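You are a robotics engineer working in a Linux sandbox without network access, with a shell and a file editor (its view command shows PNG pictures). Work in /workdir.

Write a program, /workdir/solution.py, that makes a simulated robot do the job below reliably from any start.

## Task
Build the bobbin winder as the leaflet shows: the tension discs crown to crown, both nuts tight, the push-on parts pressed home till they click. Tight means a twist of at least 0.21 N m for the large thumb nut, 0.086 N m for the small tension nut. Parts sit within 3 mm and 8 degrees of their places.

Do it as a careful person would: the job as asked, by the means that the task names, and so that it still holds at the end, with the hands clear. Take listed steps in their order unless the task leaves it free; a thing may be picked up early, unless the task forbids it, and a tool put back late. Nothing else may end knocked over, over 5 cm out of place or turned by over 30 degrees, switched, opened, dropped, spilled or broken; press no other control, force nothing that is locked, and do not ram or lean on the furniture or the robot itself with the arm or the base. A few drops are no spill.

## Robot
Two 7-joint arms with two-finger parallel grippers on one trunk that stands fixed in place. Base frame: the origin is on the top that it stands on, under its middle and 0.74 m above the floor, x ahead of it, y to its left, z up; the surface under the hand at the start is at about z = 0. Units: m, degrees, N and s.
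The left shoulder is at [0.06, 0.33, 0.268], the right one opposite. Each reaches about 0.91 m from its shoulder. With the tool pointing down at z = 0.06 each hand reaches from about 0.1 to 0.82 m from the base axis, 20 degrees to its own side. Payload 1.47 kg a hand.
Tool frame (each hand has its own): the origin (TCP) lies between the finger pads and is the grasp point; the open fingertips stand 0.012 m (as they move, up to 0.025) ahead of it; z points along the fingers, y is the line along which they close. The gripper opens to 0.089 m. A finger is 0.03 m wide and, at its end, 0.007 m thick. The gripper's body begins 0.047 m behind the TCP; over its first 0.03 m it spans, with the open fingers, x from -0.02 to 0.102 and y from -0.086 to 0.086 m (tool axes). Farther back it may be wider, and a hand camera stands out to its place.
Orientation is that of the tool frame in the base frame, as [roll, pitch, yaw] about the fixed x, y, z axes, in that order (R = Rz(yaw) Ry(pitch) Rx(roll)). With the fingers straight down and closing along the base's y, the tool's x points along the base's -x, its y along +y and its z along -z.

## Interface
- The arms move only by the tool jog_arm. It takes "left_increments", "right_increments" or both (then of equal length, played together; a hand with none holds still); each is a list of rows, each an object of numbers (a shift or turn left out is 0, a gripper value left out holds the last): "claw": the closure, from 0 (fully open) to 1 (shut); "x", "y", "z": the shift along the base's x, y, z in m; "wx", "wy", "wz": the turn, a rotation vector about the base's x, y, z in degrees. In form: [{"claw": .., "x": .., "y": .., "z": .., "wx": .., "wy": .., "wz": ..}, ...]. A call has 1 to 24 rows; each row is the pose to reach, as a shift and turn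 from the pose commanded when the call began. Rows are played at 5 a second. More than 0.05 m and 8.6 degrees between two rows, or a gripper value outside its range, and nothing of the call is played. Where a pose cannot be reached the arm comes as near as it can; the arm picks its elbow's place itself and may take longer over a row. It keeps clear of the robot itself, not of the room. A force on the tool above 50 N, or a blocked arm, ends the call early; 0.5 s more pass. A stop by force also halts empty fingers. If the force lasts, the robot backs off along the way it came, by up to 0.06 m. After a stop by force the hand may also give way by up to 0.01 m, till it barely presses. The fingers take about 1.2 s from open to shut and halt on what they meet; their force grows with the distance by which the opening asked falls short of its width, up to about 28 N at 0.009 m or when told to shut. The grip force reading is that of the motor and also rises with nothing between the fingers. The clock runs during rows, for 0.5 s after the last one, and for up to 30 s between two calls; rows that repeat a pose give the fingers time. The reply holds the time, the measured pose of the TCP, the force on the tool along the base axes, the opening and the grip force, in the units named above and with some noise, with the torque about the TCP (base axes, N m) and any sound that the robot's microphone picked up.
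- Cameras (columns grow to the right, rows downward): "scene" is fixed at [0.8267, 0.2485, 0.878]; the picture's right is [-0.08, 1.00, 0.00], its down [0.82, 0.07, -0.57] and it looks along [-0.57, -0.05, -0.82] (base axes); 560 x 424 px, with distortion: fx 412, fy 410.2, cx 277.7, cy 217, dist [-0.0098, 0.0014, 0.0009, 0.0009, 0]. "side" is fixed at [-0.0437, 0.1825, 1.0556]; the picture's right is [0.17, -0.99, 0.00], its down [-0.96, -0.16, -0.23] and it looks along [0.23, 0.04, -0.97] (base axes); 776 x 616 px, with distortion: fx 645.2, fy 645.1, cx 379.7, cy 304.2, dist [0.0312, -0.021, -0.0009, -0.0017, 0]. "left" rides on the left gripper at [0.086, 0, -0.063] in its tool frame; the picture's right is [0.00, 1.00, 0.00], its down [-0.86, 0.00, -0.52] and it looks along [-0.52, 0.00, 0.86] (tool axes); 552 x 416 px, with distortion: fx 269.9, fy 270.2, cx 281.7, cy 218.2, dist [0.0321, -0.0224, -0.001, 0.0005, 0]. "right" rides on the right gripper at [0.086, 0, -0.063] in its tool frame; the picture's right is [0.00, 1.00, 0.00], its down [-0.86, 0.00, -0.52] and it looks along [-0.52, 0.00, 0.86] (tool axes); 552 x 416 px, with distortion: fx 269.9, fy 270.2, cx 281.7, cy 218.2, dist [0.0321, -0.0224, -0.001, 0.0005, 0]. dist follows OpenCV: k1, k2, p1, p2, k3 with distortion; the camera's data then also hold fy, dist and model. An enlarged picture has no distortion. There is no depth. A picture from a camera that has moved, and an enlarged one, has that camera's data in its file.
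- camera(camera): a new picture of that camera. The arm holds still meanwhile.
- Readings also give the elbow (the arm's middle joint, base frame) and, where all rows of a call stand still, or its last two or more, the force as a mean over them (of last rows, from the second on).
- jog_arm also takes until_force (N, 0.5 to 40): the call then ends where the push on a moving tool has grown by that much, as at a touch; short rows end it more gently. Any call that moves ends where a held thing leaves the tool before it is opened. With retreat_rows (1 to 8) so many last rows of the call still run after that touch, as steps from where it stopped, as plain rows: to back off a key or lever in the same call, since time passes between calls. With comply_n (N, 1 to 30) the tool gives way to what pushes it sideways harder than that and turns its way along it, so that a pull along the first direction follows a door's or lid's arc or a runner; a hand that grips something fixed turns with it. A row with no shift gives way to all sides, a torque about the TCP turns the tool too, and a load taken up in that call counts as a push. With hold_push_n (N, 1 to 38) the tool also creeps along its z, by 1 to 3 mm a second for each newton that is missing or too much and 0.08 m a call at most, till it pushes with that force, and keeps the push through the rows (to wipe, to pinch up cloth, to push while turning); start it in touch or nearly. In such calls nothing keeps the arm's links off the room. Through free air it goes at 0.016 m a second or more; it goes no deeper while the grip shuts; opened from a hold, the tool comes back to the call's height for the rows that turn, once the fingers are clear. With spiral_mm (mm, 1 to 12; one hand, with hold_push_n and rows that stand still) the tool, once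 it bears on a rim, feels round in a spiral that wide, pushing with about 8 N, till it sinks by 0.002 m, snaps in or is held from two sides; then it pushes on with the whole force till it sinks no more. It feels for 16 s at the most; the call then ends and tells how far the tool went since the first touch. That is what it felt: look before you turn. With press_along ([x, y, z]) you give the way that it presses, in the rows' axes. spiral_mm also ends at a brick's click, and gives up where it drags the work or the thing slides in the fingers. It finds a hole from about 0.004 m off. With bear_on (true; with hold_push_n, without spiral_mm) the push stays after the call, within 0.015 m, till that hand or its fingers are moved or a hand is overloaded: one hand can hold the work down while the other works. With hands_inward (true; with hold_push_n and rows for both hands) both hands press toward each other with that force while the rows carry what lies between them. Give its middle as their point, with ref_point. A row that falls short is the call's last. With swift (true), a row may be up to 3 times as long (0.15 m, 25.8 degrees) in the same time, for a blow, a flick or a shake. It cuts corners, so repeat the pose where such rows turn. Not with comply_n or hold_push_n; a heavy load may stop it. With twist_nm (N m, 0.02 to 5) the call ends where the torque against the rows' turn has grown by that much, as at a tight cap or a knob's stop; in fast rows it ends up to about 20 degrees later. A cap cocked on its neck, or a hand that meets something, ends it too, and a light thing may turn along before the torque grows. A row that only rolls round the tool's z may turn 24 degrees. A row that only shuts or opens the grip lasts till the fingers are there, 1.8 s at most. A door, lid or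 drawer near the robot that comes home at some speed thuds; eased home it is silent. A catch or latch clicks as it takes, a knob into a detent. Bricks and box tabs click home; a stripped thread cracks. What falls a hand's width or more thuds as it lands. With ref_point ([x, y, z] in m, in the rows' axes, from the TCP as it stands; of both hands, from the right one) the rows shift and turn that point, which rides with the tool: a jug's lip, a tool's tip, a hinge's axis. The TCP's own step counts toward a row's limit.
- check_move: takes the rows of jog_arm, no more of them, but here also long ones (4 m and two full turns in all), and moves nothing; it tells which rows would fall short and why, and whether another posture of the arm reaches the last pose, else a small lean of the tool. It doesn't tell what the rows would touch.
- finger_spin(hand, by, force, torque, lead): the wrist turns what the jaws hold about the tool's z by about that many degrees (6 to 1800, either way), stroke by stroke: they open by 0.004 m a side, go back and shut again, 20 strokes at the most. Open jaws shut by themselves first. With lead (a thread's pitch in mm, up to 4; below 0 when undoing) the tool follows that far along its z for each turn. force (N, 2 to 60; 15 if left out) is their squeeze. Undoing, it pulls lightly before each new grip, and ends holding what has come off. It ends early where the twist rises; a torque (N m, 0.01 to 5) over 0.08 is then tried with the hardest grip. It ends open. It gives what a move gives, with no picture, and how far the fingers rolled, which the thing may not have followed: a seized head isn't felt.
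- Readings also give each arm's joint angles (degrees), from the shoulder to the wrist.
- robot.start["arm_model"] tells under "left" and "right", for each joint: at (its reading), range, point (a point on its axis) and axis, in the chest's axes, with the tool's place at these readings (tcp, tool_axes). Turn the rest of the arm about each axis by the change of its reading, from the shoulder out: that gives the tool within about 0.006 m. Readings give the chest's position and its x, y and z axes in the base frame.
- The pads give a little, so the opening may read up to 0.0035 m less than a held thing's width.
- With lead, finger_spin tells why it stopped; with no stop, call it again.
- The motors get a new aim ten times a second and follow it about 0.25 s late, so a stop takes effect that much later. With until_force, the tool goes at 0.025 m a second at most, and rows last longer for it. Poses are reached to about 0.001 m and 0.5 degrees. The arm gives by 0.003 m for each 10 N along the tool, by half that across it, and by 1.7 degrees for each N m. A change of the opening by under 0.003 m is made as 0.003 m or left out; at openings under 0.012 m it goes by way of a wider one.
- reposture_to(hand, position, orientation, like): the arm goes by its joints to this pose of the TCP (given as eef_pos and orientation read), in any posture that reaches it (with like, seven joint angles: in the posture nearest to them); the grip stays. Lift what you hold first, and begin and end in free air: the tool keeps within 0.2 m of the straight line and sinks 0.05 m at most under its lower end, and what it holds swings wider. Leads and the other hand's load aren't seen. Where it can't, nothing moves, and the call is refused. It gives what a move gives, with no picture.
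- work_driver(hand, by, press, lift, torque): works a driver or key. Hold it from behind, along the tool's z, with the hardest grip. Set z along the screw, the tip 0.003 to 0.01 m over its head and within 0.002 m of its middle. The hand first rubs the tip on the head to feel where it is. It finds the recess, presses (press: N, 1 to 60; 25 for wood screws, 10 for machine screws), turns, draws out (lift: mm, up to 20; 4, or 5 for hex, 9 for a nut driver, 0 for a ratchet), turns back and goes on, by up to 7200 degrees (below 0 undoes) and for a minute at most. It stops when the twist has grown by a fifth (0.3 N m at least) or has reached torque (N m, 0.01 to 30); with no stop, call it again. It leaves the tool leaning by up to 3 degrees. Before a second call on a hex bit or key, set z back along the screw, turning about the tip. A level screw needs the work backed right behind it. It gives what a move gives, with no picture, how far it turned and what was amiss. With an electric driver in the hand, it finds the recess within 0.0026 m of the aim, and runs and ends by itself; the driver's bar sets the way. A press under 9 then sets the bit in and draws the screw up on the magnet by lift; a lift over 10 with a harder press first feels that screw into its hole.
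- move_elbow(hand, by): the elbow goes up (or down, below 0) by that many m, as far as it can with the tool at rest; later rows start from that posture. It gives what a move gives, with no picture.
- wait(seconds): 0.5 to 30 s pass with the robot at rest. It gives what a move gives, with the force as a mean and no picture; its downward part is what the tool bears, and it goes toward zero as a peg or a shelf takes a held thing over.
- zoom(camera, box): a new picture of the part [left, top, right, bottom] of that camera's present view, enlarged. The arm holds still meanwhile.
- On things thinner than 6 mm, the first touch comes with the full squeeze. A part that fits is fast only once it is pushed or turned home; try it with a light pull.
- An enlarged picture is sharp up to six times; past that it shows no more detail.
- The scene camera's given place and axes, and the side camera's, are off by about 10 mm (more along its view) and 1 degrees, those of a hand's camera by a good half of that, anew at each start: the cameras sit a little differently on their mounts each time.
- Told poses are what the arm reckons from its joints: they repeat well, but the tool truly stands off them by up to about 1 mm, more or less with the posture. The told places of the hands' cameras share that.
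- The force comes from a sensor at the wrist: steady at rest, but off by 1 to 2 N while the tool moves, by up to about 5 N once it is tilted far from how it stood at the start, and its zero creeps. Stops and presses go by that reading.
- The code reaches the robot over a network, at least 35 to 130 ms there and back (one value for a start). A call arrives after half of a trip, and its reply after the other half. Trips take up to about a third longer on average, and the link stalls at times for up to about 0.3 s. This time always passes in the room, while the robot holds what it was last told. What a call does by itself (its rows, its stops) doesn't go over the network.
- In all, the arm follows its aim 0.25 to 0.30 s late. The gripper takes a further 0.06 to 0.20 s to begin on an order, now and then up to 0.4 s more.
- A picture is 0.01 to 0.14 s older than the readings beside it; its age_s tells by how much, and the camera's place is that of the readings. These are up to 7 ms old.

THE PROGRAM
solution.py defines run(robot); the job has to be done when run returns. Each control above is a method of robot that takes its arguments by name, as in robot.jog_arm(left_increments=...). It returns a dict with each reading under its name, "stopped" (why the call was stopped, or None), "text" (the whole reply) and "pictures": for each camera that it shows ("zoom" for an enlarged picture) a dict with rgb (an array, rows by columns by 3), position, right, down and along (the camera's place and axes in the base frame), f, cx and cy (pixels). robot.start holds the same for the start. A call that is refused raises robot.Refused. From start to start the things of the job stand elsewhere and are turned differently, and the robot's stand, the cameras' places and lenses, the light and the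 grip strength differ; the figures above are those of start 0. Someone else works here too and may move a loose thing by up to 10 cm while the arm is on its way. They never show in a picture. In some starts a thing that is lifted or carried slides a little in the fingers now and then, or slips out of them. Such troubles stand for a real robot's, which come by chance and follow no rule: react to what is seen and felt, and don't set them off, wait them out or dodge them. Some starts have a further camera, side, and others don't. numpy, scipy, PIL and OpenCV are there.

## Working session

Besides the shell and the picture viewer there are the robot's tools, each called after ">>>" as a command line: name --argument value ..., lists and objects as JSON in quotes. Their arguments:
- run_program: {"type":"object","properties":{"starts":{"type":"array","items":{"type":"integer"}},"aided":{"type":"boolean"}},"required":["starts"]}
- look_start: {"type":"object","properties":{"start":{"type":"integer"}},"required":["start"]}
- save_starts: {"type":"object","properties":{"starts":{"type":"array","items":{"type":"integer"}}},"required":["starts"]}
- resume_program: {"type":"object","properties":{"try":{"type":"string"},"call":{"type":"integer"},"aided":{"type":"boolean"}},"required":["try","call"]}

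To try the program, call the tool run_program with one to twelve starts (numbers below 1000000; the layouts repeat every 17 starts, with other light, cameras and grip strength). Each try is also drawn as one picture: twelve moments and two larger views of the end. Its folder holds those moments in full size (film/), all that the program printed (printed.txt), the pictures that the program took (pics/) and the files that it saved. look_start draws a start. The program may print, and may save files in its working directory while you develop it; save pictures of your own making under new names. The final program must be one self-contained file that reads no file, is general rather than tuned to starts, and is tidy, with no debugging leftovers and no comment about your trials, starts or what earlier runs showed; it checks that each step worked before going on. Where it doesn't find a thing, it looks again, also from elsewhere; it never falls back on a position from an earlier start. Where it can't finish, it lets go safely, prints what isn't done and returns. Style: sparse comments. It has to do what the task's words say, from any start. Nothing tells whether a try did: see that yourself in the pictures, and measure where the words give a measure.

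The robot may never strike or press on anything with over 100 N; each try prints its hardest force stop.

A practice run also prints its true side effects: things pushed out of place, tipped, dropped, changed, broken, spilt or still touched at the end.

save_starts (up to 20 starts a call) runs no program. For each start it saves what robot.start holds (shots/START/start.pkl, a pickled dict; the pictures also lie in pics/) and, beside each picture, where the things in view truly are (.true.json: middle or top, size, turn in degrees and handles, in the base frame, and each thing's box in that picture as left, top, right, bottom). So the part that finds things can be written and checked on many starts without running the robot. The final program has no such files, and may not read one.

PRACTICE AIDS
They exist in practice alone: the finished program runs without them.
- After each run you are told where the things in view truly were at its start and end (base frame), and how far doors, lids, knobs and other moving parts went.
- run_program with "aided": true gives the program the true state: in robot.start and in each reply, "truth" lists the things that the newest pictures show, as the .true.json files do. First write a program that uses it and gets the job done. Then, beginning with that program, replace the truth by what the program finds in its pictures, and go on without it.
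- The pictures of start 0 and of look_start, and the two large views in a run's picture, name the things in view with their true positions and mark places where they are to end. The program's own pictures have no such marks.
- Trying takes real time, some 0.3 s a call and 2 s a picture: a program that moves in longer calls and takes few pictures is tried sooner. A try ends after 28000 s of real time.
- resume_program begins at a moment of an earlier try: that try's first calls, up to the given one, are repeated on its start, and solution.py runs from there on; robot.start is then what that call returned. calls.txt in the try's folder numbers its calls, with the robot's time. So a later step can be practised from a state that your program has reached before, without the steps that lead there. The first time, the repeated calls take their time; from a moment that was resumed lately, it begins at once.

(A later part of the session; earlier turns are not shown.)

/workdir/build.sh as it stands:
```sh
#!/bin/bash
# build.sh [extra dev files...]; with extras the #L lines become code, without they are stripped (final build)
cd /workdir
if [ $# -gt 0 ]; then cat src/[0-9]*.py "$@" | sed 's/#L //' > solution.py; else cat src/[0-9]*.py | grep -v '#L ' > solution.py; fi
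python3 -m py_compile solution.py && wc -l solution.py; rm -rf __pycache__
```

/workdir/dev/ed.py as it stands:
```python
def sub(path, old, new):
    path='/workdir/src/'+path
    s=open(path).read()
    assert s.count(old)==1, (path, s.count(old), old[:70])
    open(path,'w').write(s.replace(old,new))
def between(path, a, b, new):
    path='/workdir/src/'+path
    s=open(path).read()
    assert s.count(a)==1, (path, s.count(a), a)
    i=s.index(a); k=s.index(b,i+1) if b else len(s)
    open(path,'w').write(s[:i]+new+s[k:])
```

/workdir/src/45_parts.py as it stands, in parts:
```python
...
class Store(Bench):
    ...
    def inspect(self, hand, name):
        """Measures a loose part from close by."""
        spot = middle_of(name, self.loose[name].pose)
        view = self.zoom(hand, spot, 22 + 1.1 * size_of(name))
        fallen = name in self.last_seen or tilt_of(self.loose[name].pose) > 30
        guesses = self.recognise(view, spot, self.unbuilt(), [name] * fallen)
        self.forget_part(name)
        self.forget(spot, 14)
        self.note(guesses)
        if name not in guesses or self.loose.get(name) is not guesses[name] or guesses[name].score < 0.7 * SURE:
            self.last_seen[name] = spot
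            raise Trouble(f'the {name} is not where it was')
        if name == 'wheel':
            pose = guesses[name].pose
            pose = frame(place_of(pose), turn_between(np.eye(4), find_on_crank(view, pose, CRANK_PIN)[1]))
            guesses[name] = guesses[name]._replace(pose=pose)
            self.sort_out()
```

>>> run_program --starts '[34,35,36,37,39,40,41,42,43,44,45,46]'

```text
start 34: the program ran to its end; ended at 242 s after 224 calls; force stops 0; side effects: none; picture: runs/033_start34/film.png
truly, at the start (base frame, m): axle bush middle [0.32, 0.433, 0.012], turned 97.0 degrees; drive wheel middle [0.618, 0.34, 0.013], turned 71.0 degrees; flat washer middle [0.17, 0.057, 0.021], turned -135.0 degrees; bobbin spindle middle [0.436, 0.312, 0.018], turned 147.0 degrees; steel bobbin middle [0.408, 0.418, 0.006], turned -159.0 degrees; tension disc middle [0.131, 0.018, 0.022], turned -135.0 degrees; tension disc middle [0.092, -0.021, 0.022], turned -135.0 degrees; tension spring middle [0.19, -0.014, 0.018], turned -65.0 degrees; felt pad middle [0.209, 0.018, 0.022], turned -135.0 degrees; mint thread spool middle [0.039, -0.155, 0.028], turned 16.0 degrees; large thumb nut middle [0.251, 0.348, 0.008], turned -65.0 degrees; crank knob middle [0.495, 0.156, 0.01], turned -21.0 degrees; rubber tyre middle [0.131, -0.06, 0.024], turned -135.0 degrees; small tension nut middle [0.507, 0.491, 0.006], turned 167.0 degrees; guide post middle [0.308, 0.027, 0.007], turned -25.0 degrees; spool pin middle [0.247, -0.021, 0.047], turned -135.0 degrees
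truly, at the end (base frame, m): axle bush middle [0.32, 0.433, 0.012], turned 97.0 degrees; drive wheel middle [0.618, 0.34, 0.013], turned 71.0 degrees; flat washer middle [0.17, 0.057, 0.021], turned -135.0 degrees; bobbin spindle middle [0.436, 0.312, 0.018], turned 147.0 degrees; steel bobbin middle [0.408, 0.418, 0.006], turned -159.0 degrees; tension disc middle [0.131, 0.018, 0.022], turned -135.0 degrees; tension disc middle [0.092, -0.021, 0.022], turned -135.0 degrees; tension spring middle [0.19, -0.014, 0.018], turned -65.0 degrees; felt pad middle [0.209, 0.018, 0.022], turned -135.0 degrees; mint thread spool middle [0.039, -0.155, 0.028], turned 16.0 degrees; large thumb nut middle [0.251, 0.348, 0.008], turned -65.0 degrees; crank knob middle [0.495, 0.156, 0.01], turned -21.0 degrees; rubber tyre middle [0.131, -0.06, 0.024], turned -135.0 degrees; small tension nut middle [0.507, 0.491, 0.006], turned 167.0 degrees; guide post middle [0.308, 0.027, 0.007], turned -25.0 degrees; spool pin middle [0.247, -0.021, 0.047], turned -135.0 degrees
Stopped: can't multiply sequence by non-int of type 'numpy.bool'. Not done: bush, spindle, tyre, bobbin, wheel, washer, large nut, knob, lower disc, upper disc, spring, small nut, guide post, spool pin, felt, spool, stopper
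t 241.5 cpu 50

start 35: the program ran to its end; ended at 162 s after 152 calls; force stops 0; side effects: none; picture: runs/033_start35/film.png
truly, at the start (base frame, m): axle bush middle [0.351, 0.41, 0.012], turned 74.0 degrees; drive wheel middle [0.566, 0.261, 0.013], turned -118.0 degrees; flat washer middle [0.17, 0.057, 0.021], turned -135.0 degrees; bobbin spindle middle [0.567, 0.488, 0.018], turned -50.0 degrees; steel bobbin middle [0.394, 0.006, 0.006], turned 11.0 degrees; tension disc middle [0.131, 0.018, 0.022], turned -135.0 degrees; tension disc middle [0.092, -0.021, 0.022], turned -135.0 degrees; tension spring middle [0.154, -0.026, 0.019], turned -145.0 degrees; felt pad middle [0.209, 0.018, 0.022], turned -135.0 degrees; mint thread spool middle [0.492, 0.124, 0.028], turned -96.0 degrees; large thumb nut middle [0.335, 0.293, 0.008], turned -168.0 degrees; crank knob middle [0.324, 0.49, 0.01], turned 124.0 degrees; rubber tyre middle [0.131, -0.06, 0.024], turned -135.0 degrees; small tension nut middle [0.352, 0.348, 0.006], turned -11.0 degrees; guide post middle [-0.02, 0.137, 0.007], turned -162.0 degrees; spool pin middle [0.247, -0.021, 0.047], turned -135.0 degrees
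truly, at the end (base frame, m): axle bush middle [0.351, 0.41, 0.012], turned 74.0 degrees; drive wheel middle [0.566, 0.261, 0.013], turned -118.0 degrees; flat washer middle [0.17, 0.057, 0.021], turned -135.0 degrees; bobbin spindle middle [0.567, 0.488, 0.018], turned -50.0 degrees; steel bobbin middle [0.394, 0.006, 0.006], turned 11.0 degrees; tension disc middle [0.131, 0.018, 0.022], turned -135.0 degrees; tension disc middle [0.092, -0.021, 0.022], turned -135.0 degrees; tension spring middle [0.154, -0.026, 0.019], turned -145.0 degrees; felt pad middle [0.209, 0.018, 0.022], turned -135.0 degrees; mint thread spool middle [0.492, 0.124, 0.028], turned -96.0 degrees; large thumb nut middle [0.335, 0.293, 0.008], turned -168.0 degrees; crank knob middle [0.324, 0.49, 0.01], turned 124.0 degrees; rubber tyre middle [0.131, -0.06, 0.024], turned -135.0 degrees; small tension nut middle [0.352, 0.348, 0.006], turned -11.0 degrees; guide post middle [-0.02, 0.137, 0.007], turned -162.0 degrees; spool pin middle [0.247, -0.021, 0.047], turned -135.0 degrees
Stopped: can't multiply sequence by non-int of type 'numpy.bool'. Not done: bush, spindle, tyre, bobbin, wheel, washer, large nut, knob, lower disc, upper disc, spring, small nut, guide post, spool pin, felt, spool, stopper
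t 161.8 cpu 27

start 36: the program ran to its end; ended at 155 s after 155 calls; force stops 0; side effects: none; picture: runs/033_start36/film.png
truly, at the start (base frame, m): axle bush middle [0.324, 0.274, 0.012], turned -140.0 degrees; drive wheel middle [0.463, 0.489, 0.013], turned 48.0 degrees; flat washer middle [0.17, 0.057, 0.021], turned -135.0 degrees; bobbin spindle middle [0.397, 0.308, 0.018], turned -60.0 degrees; steel bobbin middle [0.444, 0.18, 0.006], turned 146.0 degrees; tension disc middle [0.131, 0.018, 0.022], turned -135.0 degrees; tension disc middle [0.092, -0.021, 0.022], turned -135.0 degrees; tension spring middle [0.166, -0.01, 0.019], turned -153.0 degrees; felt pad middle [0.209, 0.018, 0.022], turned -135.0 degrees; mint thread spool middle [0.106, 0.188, 0.028], turned -52.0 degrees; large thumb nut middle [0.259, 0.266, 0.008], turned 44.0 degrees; crank knob middle [0.458, 0.26, 0.01], turned -78.0 degrees; rubber tyre middle [0.131, -0.06, 0.024], turned -135.0 degrees; small tension nut middle [0.558, 0.156, 0.006], turned -51.0 degrees; guide post middle [0.052, -0.124, 0.007], turned 85.0 degrees; spool pin middle [0.247, -0.021, 0.047], turned -135.0 degrees
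truly, at the end (base frame, m): axle bush middle [0.324, 0.274, 0.012], turned -140.0 degrees; drive wheel middle [0.463, 0.489, 0.013], turned 48.0 degrees; flat washer middle [0.17, 0.057, 0.021], turned -135.0 degrees; bobbin spindle middle [0.397, 0.308, 0.018], turned -60.0 degrees; steel bobbin middle [0.444, 0.18, 0.006], turned 146.0 degrees; tension disc middle [0.131, 0.018, 0.022], turned -135.0 degrees; tension disc middle [0.092, -0.021, 0.022], turned -135.0 degrees; tension spring middle [0.166, -0.01, 0.019], turned -153.0 degrees; felt pad middle [0.209, 0.018, 0.022], turned -135.0 degrees; mint thread spool middle [0.106, 0.188, 0.028], turned -52.0 degrees; large thumb nut middle [0.259, 0.266, 0.008], turned 44.0 degrees; crank knob middle [0.458, 0.26, 0.01], turned -78.0 degrees; rubber tyre middle [0.131, -0.06, 0.024], turned -135.0 degrees; small tension nut middle [0.558, 0.156, 0.006], turned -51.0 degrees; guide post middle [0.052, -0.124, 0.007], turned 85.0 degrees; spool pin middle [0.247, -0.021, 0.047], turned -135.0 degrees
Stopped: can't multiply sequence by non-int of type 'numpy.bool'. Not done: bush, spindle, tyre, bobbin, wheel, washer, large nut, knob, lower disc, upper disc, spring, small nut, guide post, spool pin, felt, spool, stopper
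t 154.4 cpu 29

start 37: the program ran to its end; ended at 138 s after 134 calls; force stops 0; side effects: none; picture: runs/033_start37/film.png
truly, at the start (base frame, m): axle bush middle [0.418, 0.122, 0.012], turned 162.0 degrees; drive wheel middle [0.417, 0.393, 0.013], turned -12.0 degrees; flat washer middle [0.28, 0.01, 0.021], turned -90.0 degrees; bobbin spindle middle [0.445, 0.254, 0.018], turned 60.0 degrees; steel bobbin middle [0.501, 0.179, 0.006], turned -55.0 degrees; tension disc middle [0.28, -0.045, 0.022], turned -90.0 degrees; tension disc middle [0.28, -0.1, 0.022], turned -90.0 degrees; tension spring middle [0.324, -0.058, 0.019], turned -79.0 degrees; felt pad middle [0.335, 0.01, 0.022], turned -90.0 degrees; mint thread spool middle [0.489, 0.089, 0.028], turned 119.0 degrees; large thumb nut middle [0.281, 0.552, 0.008], turned -81.0 degrees; crank knob middle [0.174, 0.341, 0.01], turned -138.0 degrees; rubber tyre middle [0.335, -0.1, 0.024], turned -90.0 degrees; small tension nut middle [0.322, 0.416, 0.006], turned -7.0 degrees; guide post middle [0.459, -0.041, 0.007], turned 17.0 degrees; spool pin middle [0.39, 0.01, 0.047], turned -90.0 degrees
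truly, at the end (base frame, m): axle bush middle [0.418, 0.122, 0.012], turned 162.0 degrees; drive wheel middle [0.417, 0.393, 0.013], turned -12.0 degrees; flat washer middle [0.28, 0.01, 0.021], turned -90.0 degrees; bobbin spindle middle [0.445, 0.254, 0.018], turned 60.0 degrees; steel bobbin middle [0.501, 0.179, 0.006], turned -55.0 degrees; tension disc middle [0.28, -0.045, 0.022], turned -90.0 degrees; tension disc middle [0.28, -0.1, 0.022], turned -90.0 degrees; tension spring middle [0.324, -0.058, 0.019], turned -79.0 degrees; felt pad middle [0.335, 0.01, 0.022], turned -90.0 degrees; mint thread spool middle [0.489, 0.089, 0.028], turned 119.0 degrees; large thumb nut middle [0.281, 0.552, 0.008], turned -81.0 degrees; crank knob middle [0.174, 0.341, 0.01], turned -138.0 degrees; rubber tyre middle [0.335, -0.1, 0.024], turned -90.0 degrees; small tension nut middle [0.322, 0.416, 0.006], turned -7.0 degrees; guide post middle [0.459, -0.041, 0.007], turned 17.0 degrees; spool pin middle [0.39, 0.01, 0.047], turned -90.0 degrees
Stopped: can't multiply sequence by non-int of type 'numpy.bool'. Not done: bush, spindle, tyre, bobbin, wheel, washer, large nut, knob, lower disc, upper disc, spring, small nut, guide post, spool pin, felt, spool, stopper
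t 138.0 cpu 25

start 39: the program ran to its end; ended at 180 s after 145 calls; force stops 0; side effects: none; picture: runs/033_start39/film.png
truly, at the start (base frame, m): axle bush middle [0.309, 0.042, 0.012], turned 23.0 degrees; drive wheel middle [0.6, 0.196, 0.013], turned 27.0 degrees; flat washer middle [0.099, -0.014, 0.021], turned -135.0 degrees; bobbin spindle middle [0.442, 0.272, 0.018], turned 64.0 degrees; steel bobbin middle [0.351, 0.018, 0.006], turned 87.0 degrees; tension disc middle [0.06, -0.053, 0.022], turned -135.0 degrees; tension disc middle [0.021, -0.092, 0.022], turned -135.0 degrees; tension spring middle [0.116, -0.1, 0.019], turned -142.0 degrees; felt pad middle [0.138, -0.053, 0.022], turned -135.0 degrees; mint thread spool middle [0.153, -0.204, 0.028], turned 37.0 degrees; large thumb nut middle [0.143, 0.116, 0.008], turned -144.0 degrees; crank knob middle [0.192, 0.329, 0.01], turned 162.0 degrees; rubber tyre middle [0.06, -0.131, 0.024], turned -135.0 degrees; small tension nut middle [0.354, 0.302, 0.006], turned 72.0 degrees; guide post middle [-0.047, -0.106, 0.007], turned -49.0 degrees; spool pin middle [0.177, -0.092, 0.047], turned -135.0 degrees
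truly, at the end (base frame, m): axle bush middle [0.309, 0.042, 0.012], turned 23.0 degrees; drive wheel middle [0.6, 0.196, 0.013], turned 27.0 degrees; flat washer middle [0.099, -0.014, 0.021], turned -135.0 degrees; bobbin spindle middle [0.442, 0.272, 0.018], turned 64.0 degrees; steel bobbin middle [0.351, 0.018, 0.006], turned 87.0 degrees; tension disc middle [0.06, -0.053, 0.022], turned -135.0 degrees; tension disc middle [0.021, -0.092, 0.022], turned -135.0 degrees; tension spring middle [0.116, -0.1, 0.019], turned -142.0 degrees; felt pad middle [0.138, -0.053, 0.022], turned -135.0 degrees; mint thread spool middle [0.153, -0.204, 0.028], turned 37.0 degrees; large thumb nut middle [0.143, 0.116, 0.008], turned -144.0 degrees; crank knob middle [0.192, 0.329, 0.01], turned 162.0 degrees; rubber tyre middle [0.06, -0.131, 0.024], turned -135.0 degrees; small tension nut middle [0.354, 0.302, 0.006], turned 72.0 degrees; guide post middle [-0.047, -0.106, 0.007], turned -49.0 degrees; spool pin middle [0.177, -0.092, 0.047], turned -135.0 degrees
Stopped: can't multiply sequence by non-int of type 'numpy.bool'. Not done: bush, spindle, tyre, bobbin, wheel, washer, large nut, knob, lower disc, upper disc, spring, small nut, guide post, spool pin, felt, spool, stopper
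t 180.0 cpu 46

start 40: the program ran to its end; ended at 141 s after 133 calls; force stops 0; side effects: none; picture: runs/033_start40/film.png
truly, at the start (base frame, m): axle bush middle [0.399, 0.599, 0.012], turned -72.0 degrees; drive wheel middle [0.414, 0.416, 0.013], turned 57.0 degrees; flat washer middle [0.28, 0.01, 0.021], turned -90.0 degrees; bobbin spindle middle [0.45, 0.199, 0.018], turned -92.0 degrees; steel bobbin middle [0.226, 0.256, 0.006], turned 124.0 degrees; tension disc middle [0.28, -0.045, 0.022], turned -90.0 degrees; tension disc middle [0.28, -0.1, 0.022], turned -90.0 degrees; tension spring middle [0.341, -0.062, 0.019], turned -98.0 degrees; felt pad middle [0.335, 0.01, 0.022], turned -90.0 degrees; mint thread spool middle [0.131, 0.095, 0.028], turned 139.0 degrees; large thumb nut middle [0.198, 0.176, 0.008], turned -39.0 degrees; crank knob middle [0.263, 0.376, 0.01], turned -100.0 degrees; rubber tyre middle [0.335, -0.1, 0.024], turned -90.0 degrees; small tension nut middle [0.255, 0.488, 0.006], turned -124.0 degrees; guide post middle [0.213, 0.12, 0.007], turned 79.0 degrees; spool pin middle [0.39, 0.01, 0.047], turned -90.0 degrees
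truly, at the end (base frame, m): axle bush middle [0.399, 0.599, 0.012], turned -72.0 degrees; drive wheel middle [0.414, 0.416, 0.013], turned 57.0 degrees; flat washer middle [0.28, 0.01, 0.021], turned -90.0 degrees; bobbin spindle middle [0.45, 0.199, 0.018], turned -92.0 degrees; steel bobbin middle [0.226, 0.256, 0.006], turned 124.0 degrees; tension disc middle [0.28, -0.045, 0.022], turned -90.0 degrees; tension disc middle [0.28, -0.1, 0.022], turned -90.0 degrees; tension spring middle [0.341, -0.062, 0.019], turned -98.0 degrees; felt pad middle [0.335, 0.01, 0.022], turned -90.0 degrees; mint thread spool middle [0.131, 0.095, 0.028], turned 139.0 degrees; large thumb nut middle [0.198, 0.176, 0.008], turned -39.0 degrees; crank knob middle [0.263, 0.376, 0.01], turned -100.0 degrees; rubber tyre middle [0.335, -0.1, 0.024], turned -90.0 degrees; small tension nut middle [0.255, 0.488, 0.006], turned -124.0 degrees; guide post middle [0.213, 0.12, 0.007], turned 79.0 degrees; spool pin middle [0.39, 0.01, 0.047], turned -90.0 degrees
Stopped: can't multiply sequence by non-int of type 'numpy.bool'. Not done: bush, spindle, tyre, bobbin, wheel, washer, large nut, knob, lower disc, upper disc, spring, small nut, guide post, spool pin, felt, spool, stopper
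t 140.4 cpu 25

start 41: the simulator could not run this start; take another

start 42: the program ran to its end; ended at 144 s after 117 calls; force stops 0; side effects: none; picture: runs/033_start42/film.png
truly, at the start (base frame, m): axle bush middle [0.162, 0.15, 0.012], turned -30.0 degrees; drive wheel middle [0.662, 0.242, 0.013], turned -125.0 degrees; flat washer middle [0.156, 0.049, 0.018], turned -134.0 degrees; bobbin spindle middle [0.31, 0.501, 0.018], turned -151.0 degrees; steel bobbin middle [0.479, 0.18, 0.006], turned 170.0 degrees; tension disc middle [0.131, 0.018, 0.022], turned -135.0 degrees; tension disc middle [0.092, -0.021, 0.022], turned -135.0 degrees; tension spring middle [0.15, -0.02, 0.019], turned -130.0 degrees; felt pad middle [0.209, 0.018, 0.022], turned -135.0 degrees; mint thread spool middle [0.374, 0.003, 0.028], turned -133.0 degrees; large thumb nut middle [0.55, 0.335, 0.008], turned 55.0 degrees; crank knob middle [0.481, 0.364, 0.01], turned 17.0 degrees; rubber tyre middle [0.131, -0.06, 0.024], turned -135.0 degrees; small tension nut middle [0.519, 0.218, 0.006], turned -43.0 degrees; guide post middle [0.316, 0.021, 0.007], turned -90.0 degrees; spool pin middle [0.247, -0.021, 0.047], turned -135.0 degrees
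truly, at the end (base frame, m): axle bush middle [0.162, 0.15, 0.012], turned -30.0 degrees; drive wheel middle [0.662, 0.242, 0.013], turned -125.0 degrees; flat washer middle [0.156, 0.049, 0.018], turned -134.0 degrees; bobbin spindle middle [0.31, 0.501, 0.018], turned -151.0 degrees; steel bobbin middle [0.479, 0.18, 0.006], turned 170.0 degrees; tension disc middle [0.131, 0.018, 0.022], turned -135.0 degrees; tension disc middle [0.092, -0.021, 0.022], turned -135.0 degrees; tension spring middle [0.15, -0.02, 0.019], turned -130.0 degrees; felt pad middle [0.209, 0.018, 0.022], turned -135.0 degrees; mint thread spool middle [0.374, 0.003, 0.028], turned -133.0 degrees; large thumb nut middle [0.55, 0.335, 0.008], turned 55.0 degrees; crank knob middle [0.481, 0.364, 0.01], turned 17.0 degrees; rubber tyre middle [0.131, -0.06, 0.024], turned -135.0 degrees; small tension nut middle [0.519, 0.218, 0.006], turned -43.0 degrees; guide post middle [0.316, 0.021, 0.007], turned -90.0 degrees; spool pin middle [0.247, -0.021, 0.047], turned -135.0 degrees
Stopped: can't multiply sequence by non-int of type 'numpy.bool'. Not done: bush, spindle, tyre, bobbin, wheel, washer, large nut, knob, lower disc, upper disc, spring, small nut, guide post, spool pin, felt, spool, stopper
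t 143.3 cpu 22

start 43: the program ran to its end; ended at 153 s after 138 calls; force stops 0; side effects: none; picture: runs/033_start43/film.png
truly, at the start (base frame, m): axle bush middle [0.499, 0.139, 0.012], turned 92.0 degrees; drive wheel middle [0.534, 0.547, 0.013], turned -149.0 degrees; flat washer middle [0.17, 0.057, 0.021], turned -135.0 degrees; bobbin spindle middle [0.297, 0.318, 0.018], turned 26.0 degrees; steel bobbin middle [0.486, 0.095, 0.006], turned -131.0 degrees; tension disc middle [0.131, 0.018, 0.022], turned -135.0 degrees; tension disc middle [0.092, -0.021, 0.022], turned -135.0 degrees; tension spring middle [0.175, -0.031, 0.019], turned -121.0 degrees; felt pad middle [0.209, 0.018, 0.022], turned -135.0 degrees; mint thread spool middle [0.104, -0.134, 0.028], turned -97.0 degrees; large thumb nut middle [0.309, 0.455, 0.008], turned 19.0 degrees; crank knob middle [0.195, 0.224, 0.01], turned 122.0 degrees; rubber tyre middle [0.131, -0.06, 0.024], turned -135.0 degrees; small tension nut middle [0.484, 0.289, 0.006], turned -86.0 degrees; guide post middle [0.333, 0.047, 0.007], turned 174.0 degrees; spool pin middle [0.247, -0.021, 0.047], turned -135.0 degrees
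truly, at the end (base frame, m): axle bush middle [0.499, 0.139, 0.012], turned 92.0 degrees; drive wheel middle [0.534, 0.547, 0.013], turned -149.0 degrees; flat washer middle [0.17, 0.057, 0.021], turned -135.0 degrees; bobbin spindle middle [0.297, 0.318, 0.018], turned 26.0 degrees; steel bobbin middle [0.486, 0.095, 0.006], turned -131.0 degrees; tension disc middle [0.131, 0.018, 0.022], turned -135.0 degrees; tension disc middle [0.092, -0.021, 0.022], turned -135.0 degrees; tension spring middle [0.175, -0.031, 0.019], turned -121.0 degrees; felt pad middle [0.209, 0.018, 0.022], turned -135.0 degrees; mint thread spool middle [0.104, -0.134, 0.028], turned -97.0 degrees; large thumb nut middle [0.309, 0.455, 0.008], turned 19.0 degrees; crank knob middle [0.195, 0.224, 0.01], turned 122.0 degrees; rubber tyre middle [0.131, -0.06, 0.024], turned -135.0 degrees; small tension nut middle [0.484, 0.289, 0.006], turned -86.0 degrees; guide post middle [0.333, 0.047, 0.007], turned 174.0 degrees; spool pin middle [0.247, -0.021, 0.047], turned -135.0 degrees
Stopped: can't multiply sequence by non-int of type 'numpy.bool'. Not done: bush, spindle, tyre, bobbin, wheel, washer, large nut, knob, lower disc, upper disc, spring, small nut, guide post, spool pin, felt, spool, stopper
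t 152.5 cpu 25

start 44: the program ran to its end; ended at 161 s after 157 calls; force stops 0; side effects: none; picture: runs/033_start44/film.png
truly, at the start (base frame, m): axle bush middle [0.166, 0.522, 0.012], turned -34.0 degrees; drive wheel middle [0.3, 0.392, 0.013], turned 81.0 degrees; flat washer middle [0.23, 0.01, 0.021], turned -90.0 degrees; bobbin spindle middle [0.358, 0.212, 0.018], turned -67.0 degrees; steel bobbin middle [0.143, 0.248, 0.006], turned -29.0 degrees; tension disc middle [0.23, -0.045, 0.022], turned -90.0 degrees; tension disc middle [0.23, -0.1, 0.022], turned -90.0 degrees; tension spring middle [0.319, -0.037, 0.019], turned -73.0 degrees; felt pad middle [0.285, 0.01, 0.022], turned -90.0 degrees; mint thread spool middle [0.064, 0.145, 0.028], turned 70.0 degrees; large thumb nut middle [0.163, 0.451, 0.008], turned -128.0 degrees; crank knob middle [0.232, 0.512, 0.01], turned 39.0 degrees; rubber tyre middle [0.285, -0.1, 0.024], turned -90.0 degrees; small tension nut middle [0.407, 0.487, 0.006], turned 125.0 degrees; guide post middle [0.523, -0.007, 0.007], turned 158.0 degrees; spool pin middle [0.34, 0.01, 0.047], turned -90.0 degrees
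truly, at the end (base frame, m): axle bush middle [0.166, 0.522, 0.012], turned -34.0 degrees; drive wheel middle [0.3, 0.392, 0.013], turned 81.0 degrees; flat washer middle [0.23, 0.01, 0.021], turned -90.0 degrees; bobbin spindle middle [0.358, 0.212, 0.018], turned -67.0 degrees; steel bobbin middle [0.143, 0.248, 0.006], turned -29.0 degrees; tension disc middle [0.23, -0.045, 0.022], turned -90.0 degrees; tension disc middle [0.23, -0.1, 0.022], turned -90.0 degrees; tension spring middle [0.319, -0.037, 0.019], turned -73.0 degrees; felt pad middle [0.285, 0.01, 0.022], turned -90.0 degrees; mint thread spool middle [0.064, 0.145, 0.028], turned 70.0 degrees; large thumb nut middle [0.163, 0.451, 0.008], turned -128.0 degrees; crank knob middle [0.232, 0.512, 0.01], turned 39.0 degrees; rubber tyre middle [0.285, -0.1, 0.024], turned -90.0 degrees; small tension nut middle [0.407, 0.487, 0.006], turned 125.0 degrees; guide post middle [0.523, -0.007, 0.007], turned 158.0 degrees; spool pin middle [0.34, 0.01, 0.047], turned -90.0 degrees
Stopped: can't multiply sequence by non-int of type 'numpy.bool'. Not done: bush, spindle, tyre, bobbin, wheel, washer, large nut, knob, lower disc, upper disc, spring, small nut, guide post, spool pin, felt, spool, stopper
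t 160.6 cpu 28

start 45: the program ran to its end; ended at 165 s after 148 calls; force stops 0; side effects: none; picture: runs/033_start45/film.png
truly, at the start (base frame, m): axle bush middle [0.308, 0.417, 0.012], turned 93.0 degrees; drive wheel middle [0.386, 0.307, 0.013], turned -142.0 degrees; flat washer middle [0.23, 0.01, 0.021], turned -90.0 degrees; bobbin spindle middle [0.394, 0.116, 0.018], turned 39.0 degrees; steel bobbin middle [0.348, 0.421, 0.006], turned -44.0 degrees; tension disc middle [0.23, -0.045, 0.022], turned -90.0 degrees; tension disc middle [0.23, -0.1, 0.022], turned -90.0 degrees; tension spring middle [0.273, -0.044, 0.019], turned -92.0 degrees; felt pad middle [0.285, 0.01, 0.022], turned -90.0 degrees; mint thread spool middle [0.139, -0.133, 0.028], turned 146.0 degrees; large thumb nut middle [0.175, 0.515, 0.008], turned -167.0 degrees; crank knob middle [0.089, 0.21, 0.01], turned 57.0 degrees; rubber tyre middle [0.319, -0.101, 0.016], turned -91.0 degrees; small tension nut middle [0.205, 0.371, 0.006], turned 54.0 degrees; guide post middle [0.17, 0.169, 0.007], turned 56.0 degrees; spool pin middle [0.34, 0.01, 0.047], turned -90.0 degrees
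truly, at the end (base frame, m): axle bush middle [0.308, 0.417, 0.012], turned 93.0 degrees; drive wheel middle [0.386, 0.307, 0.013], turned -142.0 degrees; flat washer middle [0.23, 0.01, 0.021], turned -90.0 degrees; bobbin spindle middle [0.394, 0.116, 0.018], turned 39.0 degrees; steel bobbin middle [0.348, 0.421, 0.006], turned -44.0 degrees; tension disc middle [0.23, -0.045, 0.022], turned -90.0 degrees; tension disc middle [0.23, -0.1, 0.022], turned -90.0 degrees; tension spring middle [0.273, -0.044, 0.019], turned -92.0 degrees; felt pad middle [0.285, 0.01, 0.022], turned -90.0 degrees; mint thread spool middle [0.139, -0.133, 0.028], turned 146.0 degrees; large thumb nut middle [0.175, 0.515, 0.008], turned -167.0 degrees; crank knob middle [0.089, 0.21, 0.01], turned 57.0 degrees; rubber tyre middle [0.319, -0.101, 0.016], turned -91.0 degrees; small tension nut middle [0.205, 0.371, 0.006], turned 54.0 degrees; guide post middle [0.17, 0.169, 0.007], turned 56.0 degrees; spool pin middle [0.34, 0.01, 0.047], turned -90.0 degrees
Stopped: can't multiply sequence by non-int of type 'numpy.bool'. Not done: bush, spindle, tyre, bobbin, wheel, washer, large nut, knob, lower disc, upper disc, spring, small nut, guide post, spool pin, felt, spool, stopper
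t 165.1 cpu 29

start 46: the program ran to its end; ended at 124 s after 116 calls; force stops 0; side effects: none; picture: runs/033_start46/film.png
truly, at the start (base frame, m): axle bush middle [0.301, 0.418, 0.012], turned -139.0 degrees; drive wheel middle [0.422, 0.084, 0.013], turned -68.0 degrees; flat washer middle [0.17, 0.057, 0.021], turned -135.0 degrees; bobbin spindle middle [0.187, 0.191, 0.018], turned -11.0 degrees; steel bobbin middle [0.31, 0.249, 0.006], turned -14.0 degrees; tension disc middle [0.131, 0.018, 0.022], turned -135.0 degrees; tension disc middle [0.092, -0.021, 0.022], turned -135.0 degrees; tension spring middle [0.156, -0.023, 0.019], turned -145.0 degrees; felt pad middle [0.209, 0.018, 0.022], turned -135.0 degrees; mint thread spool middle [0.278, -0.078, 0.028], turned 154.0 degrees; large thumb nut middle [0.517, 0.303, 0.008], turned -140.0 degrees; crank knob middle [0.264, 0.273, 0.01], turned -94.0 degrees; rubber tyre middle [0.131, -0.06, 0.024], turned -135.0 degrees; small tension nut middle [0.576, 0.213, 0.006], turned 1.0 degrees; guide post middle [0.37, -0.026, 0.007], turned 120.0 degrees; spool pin middle [0.247, -0.021, 0.047], turned -135.0 degrees
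truly, at the end (base frame, m): axle bush middle [0.301, 0.418, 0.012], turned -139.0 degrees; drive wheel middle [0.422, 0.084, 0.013], turned -68.0 degrees; flat washer middle [0.17, 0.057, 0.021], turned -135.0 degrees; bobbin spindle middle [0.187, 0.191, 0.018], turned -11.0 degrees; steel bobbin middle [0.31, 0.249, 0.006], turned -14.0 degrees; tension disc middle [0.131, 0.018, 0.022], turned -135.0 degrees; tension disc middle [0.092, -0.021, 0.022], turned -135.0 degrees; tension spring middle [0.156, -0.023, 0.019], turned -145.0 degrees; felt pad middle [0.209, 0.018, 0.022], turned -135.0 degrees; mint thread spool middle [0.278, -0.078, 0.028], turned 154.0 degrees; large thumb nut middle [0.517, 0.303, 0.008], turned -140.0 degrees; crank knob middle [0.264, 0.273, 0.01], turned -94.0 degrees; rubber tyre middle [0.131, -0.06, 0.024], turned -135.0 degrees; small tension nut middle [0.576, 0.213, 0.006], turned 1.0 degrees; guide post middle [0.37, -0.026, 0.007], turned 120.0 degrees; spool pin middle [0.247, -0.021, 0.047], turned -135.0 degrees
Stopped: can't multiply sequence by non-int of type 'numpy.bool'. Not done: bush, spindle, tyre, bobbin, wheel, washer, large nut, knob, lower disc, upper disc, spring, small nut, guide post, spool pin, felt, spool, stopper
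t 123.9 cpu 21
```

```bash
cd /workdir/dev; cat > /tmp/e.py <<'EOF'
from ed import *
sub('45_parts.py',"[name] * fallen)","[name] if fallen else [])")
EOF
PYTHONPATH=. python3 /tmp/e.py; cd ..; grep -n '\] \* (' src/*.py | cut -c1-170; ./build.sh dev/trace.py
```

```text
src/10_vision.py:68:            cosine = (after[0] * r + after[1] * (z - eye[2])) / (after[0] * np.hypot(*eye[:2]) + 1e-9)
src/20_arm.py:431:            sag = give * [1, 1, 0, 1, 1, 1] * (max(push[2], 0) + stuck * step / give[2])
src/30_kit.py:124:    return [(PARTS[name].solid, pose)] + [(CRANK_PIN, crank_of(pose))] * (name == 'wheel')
src/40_find.py:171:        self.board = max(poses + [self.board] * (self.board is not None),
2258 solution.py
```

>>> run_program --starts '[34,45]'

```text
start 34: the program ran to its end; ended at 1585 s after 1082 calls; force stops 0; side effects: none; picture: runs/034_start34/film.png
truly, at the start (base frame, m): axle bush middle [0.32, 0.433, 0.012], turned 97.0 degrees; drive wheel middle [0.618, 0.34, 0.013], turned 71.0 degrees; flat washer middle [0.17, 0.057, 0.021], turned -135.0 degrees; bobbin spindle middle [0.436, 0.312, 0.018], turned 147.0 degrees; steel bobbin middle [0.408, 0.418, 0.006], turned -159.0 degrees; tension disc middle [0.131, 0.018, 0.022], turned -135.0 degrees; tension disc middle [0.092, -0.021, 0.022], turned -135.0 degrees; tension spring middle [0.19, -0.014, 0.018], turned -65.0 degrees; felt pad middle [0.209, 0.018, 0.022], turned -135.0 degrees; mint thread spool middle [0.039, -0.155, 0.028], turned 16.0 degrees; large thumb nut middle [0.251, 0.348, 0.008], turned -65.0 degrees; crank knob middle [0.495, 0.156, 0.01], turned -21.0 degrees; rubber tyre middle [0.131, -0.06, 0.024], turned -135.0 degrees; small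 tension nut middle [0.507, 0.491, 0.006], turned 167.0 degrees; guide post middle [0.308, 0.027, 0.007], turned -25.0 degrees; spool pin middle [0.247, -0.021, 0.047], turned -135.0 degrees
truly, at the end (base frame, m): axle bush middle [0.378, 0.216, 0.03], turned 87.0 degrees; drive wheel middle [0.379, 0.215, 0.031], turned -135.0 degrees; flat washer middle [0.378, 0.216, 0.043], turned -140.0 degrees; bobbin spindle middle [0.329, 0.167, 0.034], turned 101.0 degrees; steel bobbin middle [0.329, 0.167, 0.044], turned 148.0 degrees; tension disc middle [0.269, 0.152, 0.026], turned -109.0 degrees; tension disc middle [0.269, 0.152, 0.03], turned -138.0 degrees; tension spring middle [0.27, 0.152, 0.039], turned -13.0 degrees; felt pad middle [0.263, 0.083, 0.022], turned -125.0 degrees; mint thread spool middle [0.262, 0.082, 0.052], turned 16.0 degrees; large thumb nut middle [0.378, 0.216, 0.052], turned -92.0 degrees; crank knob middle [0.349, 0.185, 0.044], turned 53.0 degrees; rubber tyre middle [0.329, 0.167, 0.022], turned -69.0 degrees; small tension nut middle [0.269, 0.152, 0.052], turned 50.0 degrees; guide post middle [0.317, 0.105, 0.025], turned 139.0 degrees; spool pin middle [0.262, 0.083, 0.047], turned -113.0 degrees
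MISHAP 950.0 the upper disc would not go on
The bobbin winder is built.
t 1585.4 cpu 239

start 45: the program ran to its end; ended at 1400 s after 926 calls; force stops 0; side effects: none; picture: runs/034_start45/film.png
truly, at the start (base frame, m): axle bush middle [0.308, 0.417, 0.012], turned 93.0 degrees; drive wheel middle [0.386, 0.307, 0.013], turned -142.0 degrees; flat washer middle [0.23, 0.01, 0.021], turned -90.0 degrees; bobbin spindle middle [0.394, 0.116, 0.018], turned 39.0 degrees; steel bobbin middle [0.348, 0.421, 0.006], turned -44.0 degrees; tension disc middle [0.23, -0.045, 0.022], turned -90.0 degrees; tension disc middle [0.23, -0.1, 0.022], turned -90.0 degrees; tension spring middle [0.273, -0.044, 0.019], turned -92.0 degrees; felt pad middle [0.285, 0.01, 0.022], turned -90.0 degrees; mint thread spool middle [0.139, -0.133, 0.028], turned 146.0 degrees; large thumb nut middle [0.175, 0.515, 0.008], turned -167.0 degrees; crank knob middle [0.089, 0.21, 0.01], turned 57.0 degrees; rubber tyre middle [0.319, -0.101, 0.016], turned -91.0 degrees; small tension nut middle [0.205, 0.371, 0.006], turned 54.0 degrees; guide post middle [0.17, 0.169, 0.007], turned 56.0 degrees; spool pin middle [0.34, 0.01, 0.047], turned -90.0 degrees
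truly, at the end (base frame, m): axle bush middle [0.265, 0.27, 0.03], turned 87.0 degrees; drive wheel middle [0.264, 0.27, 0.031], turned -89.0 degrees; flat washer middle [0.265, 0.27, 0.043], turned -65.0 degrees; bobbin spindle middle [0.265, 0.201, 0.034], turned 85.0 degrees; steel bobbin middle [0.265, 0.201, 0.044], turned -130.0 degrees; tension disc middle [0.233, 0.148, 0.026], turned -46.0 degrees; tension disc middle [0.233, 0.148, 0.03], turned -40.0 degrees; tension spring middle [0.233, 0.148, 0.039], turned -97.0 degrees; felt pad middle [0.277, 0.095, 0.022], turned -73.0 degrees; mint thread spool middle [0.276, 0.096, 0.052], turned -162.0 degrees; large thumb nut middle [0.265, 0.27, 0.052], turned 58.0 degrees; crank knob middle [0.265, 0.227, 0.044], turned -103.0 degrees; rubber tyre middle [0.265, 0.201, 0.022], turned -19.0 degrees; small tension nut middle [0.233, 0.148, 0.052], turned -115.0 degrees; guide post middle [0.3, 0.148, 0.025], turned -54.0 degrees; spool pin middle [0.276, 0.095, 0.047], turned -89.0 degrees
MISHAP 200.5 the spindle is not where it was
The bobbin winder is built.
t 1400.2 cpu 170
```

```bash
cd /workdir; python3 dev/summ.py 34; cat dev/sec.sh; dev/sec.sh 34 34 "upper disc" 200 | head -90
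```

```text
34 tyre:E1 knob:E0P1 guide p:E1 spool p:E1 stopper:E1 | {'large nut': [(0.32, -0.2)], 'small nut': [(0.12, -1.0)]} | {'wheel': (2.0, 0.3, 0.8), 'large nut': (-1.5, 0.4, 0.62), 'spring': (1.5, 1.1, 0.73), 'stopper': (1.4, 0.6, 0.86)} | tilt 1.8 bare -10.61 capped 48.36 angle 0.7 | ['REARRANGE guide post']
45 tyre:E0P1 knob:E0P1 guide p:E1 spool p:E1 stopper:E1 | {'large nut': [(0.42, 0.4)], 'small nut': [(0.15, 0.4)]} | {'stopper': (1.3, 0.3, 0.84)} | tilt 2.1 bare -5.70 capped 58.02 angle 1.2 | ['REARRANGE guide post']
#!/bin/bash
# sec.sh run start part [width]
awk -v p="===== $3" 'index($0,"===== ")==1{on=(index($0,p)==1)} on' /workdir/runs/$(printf %03d $1)_start$2/log.txt | grep -v '^left_\|^right_\|^chest\|^t:\|^truth' | sed 's/left_increments://;s/right_increments://;s/jog_arm/jog/;s/  */ /g' | cut -c1-${4:-210}
===== upper disc 913.6 142.927320074
 [919.8] reposture_to hand:right like:[-39, -52, 33, 115, 27, 110, 142] -> [ 294.2 -195. 420.1] w34.8 F [-0.1 -0.1 -0.4] dq 1.0 | 
 [920.9] reposture_to hand:left like:[41, -32, -1, 162, -1, 50, -150] -> [269.4 152.3 133.2] w33.6 F [-0.1 0. -0.6] dq 0.0 | 
 [925.6] reposture_to hand:left like:[79, -9, 0, 143, 12, 54, 47] -> [ 94.9 -22.7 133.4] w33.6 F [-0.2 0.3 -0.1] dq 5.0 | 
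 [926.5] reposture_to hand:left like:[79, -6, 0, 144, 13, 50, 47] -> [ 94.9 -22.7 111.9] w33.6 F [-0.1 0. -0.3] dq 6.0 | 
 [927.6] jog 2r:claw=0.58 -> [ 94.8 -22.6 111.9] w36.8 F [-0.1 0.2 -0.4] | 
 [928.7] wait seconds:0.5 -> [ 94.8 -22.6 112. ] w36.8 F [-0.1 0.2 -0.3] | 
 view 173 left at [ 91. -21. 23.] 50.6
 seen [ 91. -21. 23.] [('upper disc', 52, np.float64(0.66), 0, [90.7, -21.0, 22.5])]
PICK upper disc left cost 5.4 lean 12 off [ 0.08 -0.07 0. ] [0. 0. 0.] grip [ 0.67 0. 24.28]
 [930.0] jog 2r:x=0.08 y=-0.07 z=-52.26 wx=0.00 wy=0.00 -> [ 95.3 -22.6 59.5] w36.8 F [-0.4 -0.2 -0.4] | 
 [931.4] jog 4r:z=-12.74 until_force:4 -> [ 95.2 -22.8 46.8] w36.8 F [-0.1 0.2 -0.3] | 
 [932.6] jog 3r:z=-3.00 until_force:3 -> [ 95.3 -23. 44.3] w36.8 F [-0.1 0.3 -0.3] | 
 [934.5] jog 3r:claw=1.00 -> [ 95.3 -22.9 44.3] w24.9 F [ 0. 0.2 -0.1] | 
 [935.6] wait seconds:0.5 -> [ 95.3 -22.9 44.3] w24.9 F [-0.1 0.3 -0.2] | 
 view 174 left at [ 91. -21. 23.] 48.0
GRIP upper disc rest [-0.46 -0.41 -0.07 -0.1 -0.49 0.54] 0.73
 [936.7] jog 2r:z=6.00 -> [ 95.3 -22.8 50.2] w24.9 F [-0.5 0.4 -0.5] | 
 [937.7] jog 2r:z=62.00 -> [ 94.7 -22. 112.1] w24.9 F [-0.4 0.2 -0.3] | 
 [939.5] reposture_to hand:left like:[38, -18, 0, 154, 4, 54, 15] -> [274.5 150.9 110.6] w24.9 F [-0.2 -0.1 -0.5] dq 1.0 | 
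 [940.6] wait seconds:0.5 -> [274.5 150. 110.7] w24.9 F [-0.4 -0.2 -0.5] | 
 view 175 left at [270. 153. 89.] 48.0
 likely [ 0.01 -0.01 -0. -0.04 -0.03 0.35] 0.66 free [-0.4 -0. 0.29 -0.13 -0.26 0.22] 0.66
GRIP upper disc [ 0.01 -0.01 -0. -0.04 -0.03 0.35] 0.66
 view 176 left at [269. 151. 53.] 34
HOME upper disc [-0.42 0.33] 0.69 84
 [942.8] jog 1r:x=-0.87 y=-0.40 z=-21.40 wx=0.09 wy=-0.07 -> [273.2 149.2 89.1] w24.9 F [-0.5 -0.7 -0.2] | 
 ease h 36.18 off [ 0.32 -0.23] F [0. 0. 0.] drift [0. 0.] rot [ 0.17 -0.03 -0.17] w 24.9 
 [943.8] jog 2r:x=0.20 y=0.03 z=-2.00 -> [273.5 149.1 87.4] w24.9 F [-0.1 -0.2 -0.5] | 
 ease h 34.48 off [0.19 0.05] F [ 0.4 0.5 -0.3] drift [0.2 0.03] rot [ 0.17 -0.03 -0.07] w 24.9 
 [944.9] jog 2r:x=0.10 y=0.14 z=-2.00 -> [273.6 149.1 85.2] w24.9 F [-0.3 -0.4 -0.5] | 
 ease h 32.28 off [0.12 0.12] F [ 0.2 0.3 -0.3] drift [0.29 0.18] rot [ 0.17 -0.03 -0.07] w 24.9 
 [945.9] jog 2r:x=0.02 y=0.12 z=-2.00 -> [273.6 149.2 82.9] w24.9 F [-0.1 -0.1 -0.1] | 
 ease h 29.98 off [0.05 0.05] F [0.4 0.6 0.1] drift [0.32 0.3 ] rot [ 0.17 -0.03 -0.07] w 24.9 
 [946.9] jog 2r:x=0.03 y=0.12 z=-2.00 wx=0.00 wy=0.00 wz=-0.00 -> [274.8 149.2 82. ] w24.9 F [-1.1 0.3 3. ] | 
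 ease h 29.08 off [-0.76 0.92] F [-0.6 1. 3.2] drift [0.36 0.4 ] rot [ 0.08 0. -0.05] w 24.9 
 [947.9] jog 2r:x=-1.12 y=0.50 z=-2.00 wx=0.05 wy=0.07 wz=-0.00 -> [274.8 149.2 82. ] w24.9 F [-0.7 0.7 7.1] | 
 ease h 29.07 off [-0.78 0.95] F [-0.2 1.4 7.3] drift [-0.3 0.58] rot [ 0.05 -0.09 -0.05] w 24.9 stuck
 [949.0] jog 2r:x=-1.92 y=0.82 z=-1.49 wx=0.13 wy=0.18 wz=-3.01 -> [274.1 149. 82.3] w24.9 F [ 1.5 -1.4 9.1] | 
 ease h 29.38 off [-0.31 0.51] F [ 2. -0.7 9.3] drift [-0.94 0.81] rot [-0.1 0.07 -3.01] w 24.9 stuck
 [950.0] jog 2r:x=1.75 y=-0.93 z=4.87 wx=-0.19 wy=-0.24 wz=3.01 -> [272.8 150.4 82.4] w24.9 F [-0.6 0.1 -0.5] | 
EASED upper disc h 29.38 way 30 lift 0.0 snaps 0
PRINT MISHAP 950.0 the upper disc would not go on
 [950.8] jog 1r:z=28.02 -> [272.8 150.7 110.5] w24.9 F [-0.6 0. -0.5] | 
 [951.8] reposture_to hand:left like:[38, -18, 0, 154, 4, 54, 15] -> [274.2 149.8 110.1] w24.9 F [-0.5 0.1 -0.6] dq 0.0 | 
 [953.0] wait seconds:0.5 -> [274.2 149.8 110.1] w24.9 F [-0.5 0.2 -0.5] | 
 view 177 left at [270. 152. 88.] 48.0
 likely [ 0.02 -0.01 -0. -0.02 -0.32 0.21] 0.64 free [-1.12 -0.03 0.72 0.04 -1.42 -0.07] 0.61
GRIP upper disc [ 0.02 -0.01 -0. -0.02 -0.32 0.21] 0.64
 view 178 left at [269. 151. 53.] 34
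HOME upper disc [-0.12 0.3 ] 0.73 82
 [955.1] jog 1r:x=-1.48 y=0.38 z=-21.38 wx=-0.05 wy=-0.32 -> [272.2 150.6 88.5] w24.9 F [-0.2 0.1 -0.8] | 
 ease h 35.55 off [ 0.16 -0.89] F [0. 0. 0.] drift [0. 0.] rot [-0. -0.05 -0.28] w 24.9 
 [956.1] jog 2r:x=0.37 y=-0.26 z=-2.00 -> [273.3 149.8 87.2] w24.9 F [-0.7 0. -0.2] | 
 ease h 34.25 off [-0. 0.47] F [-0.5 -0.1 0.6] drift [ 0.37 -0.26] rot [-0.09 -0.02 -0.16] w 24.9 
 [957.2] jog 2r:x=-0.32 y=0.22 z=-2.00 wx=0.01 wy=0.01 wz=-0.00 -> [273.1 150. 85.2] w24.9 F [-0.4 0.3 -0.3] | 
 ease h 32.25 off [-0. 0.19] F [-0.2 0.2 0.5] drift [ 0.15 -0.1 ] rot [-0.09 -0.02 -0.16] w 24.9 
 [958.2] jog 2r:x=-0.08 y=0.08 z=-2.00 wx=-0.00 wy=-0.00 wz=0.00 -> [273. 150. 83.] w24.9 F [-0.6 0. -0.5] | 
 ease h 30.05 off [0.07 0.12] F [-0.4 -0.1 0.3] drift [ 0.05 -0.01] rot [-0.09 -0.02 -0.16] w 24.9 
 [959.2] jog 2r:x=-0.04 y=0.03 z=-2.00 wx=-0.00 wy=-0.00 wz=0.00 -> [272.9 150.1 80.8] w24.9 F [-0.4 -0.3 -0.5] | 
 ease h 27.85 off [ 0.07 -0.02] F [-0.2 -0.4 0.3] drift [-0.01 0.04] rot [-0.09 -0.02 -0.16] w 24.9 
 [960.2] jog 2r:y=-0.03 z=-2.00 -> [273.1 150.1 78.9] w24.9 F [-0.3 -0.1 -0.3] | 
 ease h 25.95 off [-0.07 0.12] F [-0.1 -0.2 0.5] drift [-0. 0.01] rot [-0.09 -0.02 -0.16] w 24.9 
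 [961.9] jog 6r:x=-0.04 y=-0.04 z=-22.95 wx=-0.01 wy=-0.01 wz=0.00 until_force:4 -> [273. 150. 65.8] w24.9 F [-0.5 -0.1 -0.1] stopped in row 5 (left hand): the force on the tool changed by as much as 
 ease h 12.85 off [0.03 0.1 ] F [-0.3 -0.2 0.7] drift [-0.08 -0. ] rot [-0. -0.05 -0.18] w 24.9 
 [962.9] jog 2r:x=-0.18 y=0.08 z=-2.00 wx=0.01 wy=0.02 wz=-0.00 -> [273. 150.1 63.5] w24.9 F [-0.1 0.1 -0.6] | 
 ease h 10.55 off [-0.04 0.03] F [0.1 0. 0.2] drift [-0.14 0.02] rot [-0. -0.05 -0.18] w 24.9 
 [964.0] jog 2r:x=0.06 y=-0.06 z=-2.00 wx=-0.01 wy=-0.01 wz=0.00 -> [273.1 150. 62.2] w24.9 F [-0.2 -0.1 -0.4] | 
 ease h 9.25 off [-0.04 0.17] F [ 0. -0.2 0.4] drift [-0.16 0.02] rot [-0. -0.05 -0.18] w 24.9 
 [965.0] jog 2r:x=-0.10 y=0.04 z=-2.00 wx=0.00 wy=0.00 wz=-0.00 -> [273. 149.9 60. ] w24.9 F [ 0. -0.1 -0.3] | 
 ease h 7.05 off [0.1 0.17] F [ 0.2 -0.2 0.5] drift [-0.23 0.04] rot [-0. -0.05 -0.18] w 24.9 
 [966.0] jog 2r:x=0.06 y=0.03 z=-4.05 wx=-0.01 wy=-0.01 wz=0.00 until_force:4 -> [273.1 150.1 56.5] w24.9 F [-0.5 0. -0.4] | 
 ease h 3.55 off [-0.11 0.1 ] F [-0.3 -0.1 0.4] drift [-0.23 0.11] rot [-0. -0.05 -0.18] w 24.9 
 [967.0] jog 2r:x=-0.17 y=0.03 z=-2.00 wx=0.01 wy=0.01 wz=-0.00 -> [273.1 150.2 53.9] w24.9 F [-0.6 -0.1 -0.5] | 
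 ease h 0.95 off [-0.18 0.03] F [-0.4 -0.2 0.3] drift [-0.34 0.09] rot [-0. -0.05 -0.18] w 24.9 
 [968.0] jog 2r:x=-0.11 y=-0.09 z=-2.00 wx=-0.00 wy=-0.00 wz=0.00 -> [272.9 150.1 51.8] w24.9 F [-0.2 0. 0.4] | 
 ease h -1.15 off [ 0.03 -0.04] F [ 0. -0.1 1.2] drift [-0.47 0.01] rot [-0. -0.05 -0.18] w 24.9 
 [969.1] jog 2r:x=-0.11 y=0.08 z=-1.35 wx=0.02 wy=0.02 wz=-0.00 -> [272.9 150.1 51.8] w24.9 F [-1.2 0.8 3. ] | 
 ease h -1.15 off [ 0.03 -0.04] F [-1. 0.7 3.8] drift [-0.44 -0. ] rot [-0. -0.05 -0.18] w 24.9 stuck
 [970.1] jog 2r:x=-0.98 y=0.71 z=-1.35 wx=0.11 wy=0.13 wz=-0.01 -> [272.8 150.2 51.8] w24.9 F [ 0.2 -0.1 4.4] | 
 ease h -1.17 off [ 0.03 -0.09] F [ 0.4 -0.2 5.2] drift [-0.54 0.08] rot [-0.16 -0.21 -0.16] w 24.9 stuck
 [970.9] jog 1r:x=1.06 y=-0.76 z=2.72 wx=-0.13 wy=-0.16 wz=0.01 -> [272.3 150. 52.3] w24.9 F [-0.1 -0.1 0.2] | 
EASED upper disc h -1.17 way 30 lift 0.0 snaps 0
 [972.3] jog 2r:claw=0.63 -> [272.4 150.1 52.2] w32.8 F [-0.1 0. -0.2] | 
 [973.4] jog 2r:z=58.54 -> [272.7 150. 110.9] w32.8 F [-0.5 -0.3 0. ] | 
 [974.5] wait seconds:0.5 -> [272.8 150.2 110.6] w32.8 F [-0.3 -0.2 -0.1] | 
 view 179 left at [270. 152. 31.] 50.6
 common shift [-0.62 0.48 0.03]
CHECK upper disc [ 0.08 -0.09 -0. -0.39 0.26 0. ] 0.95
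```

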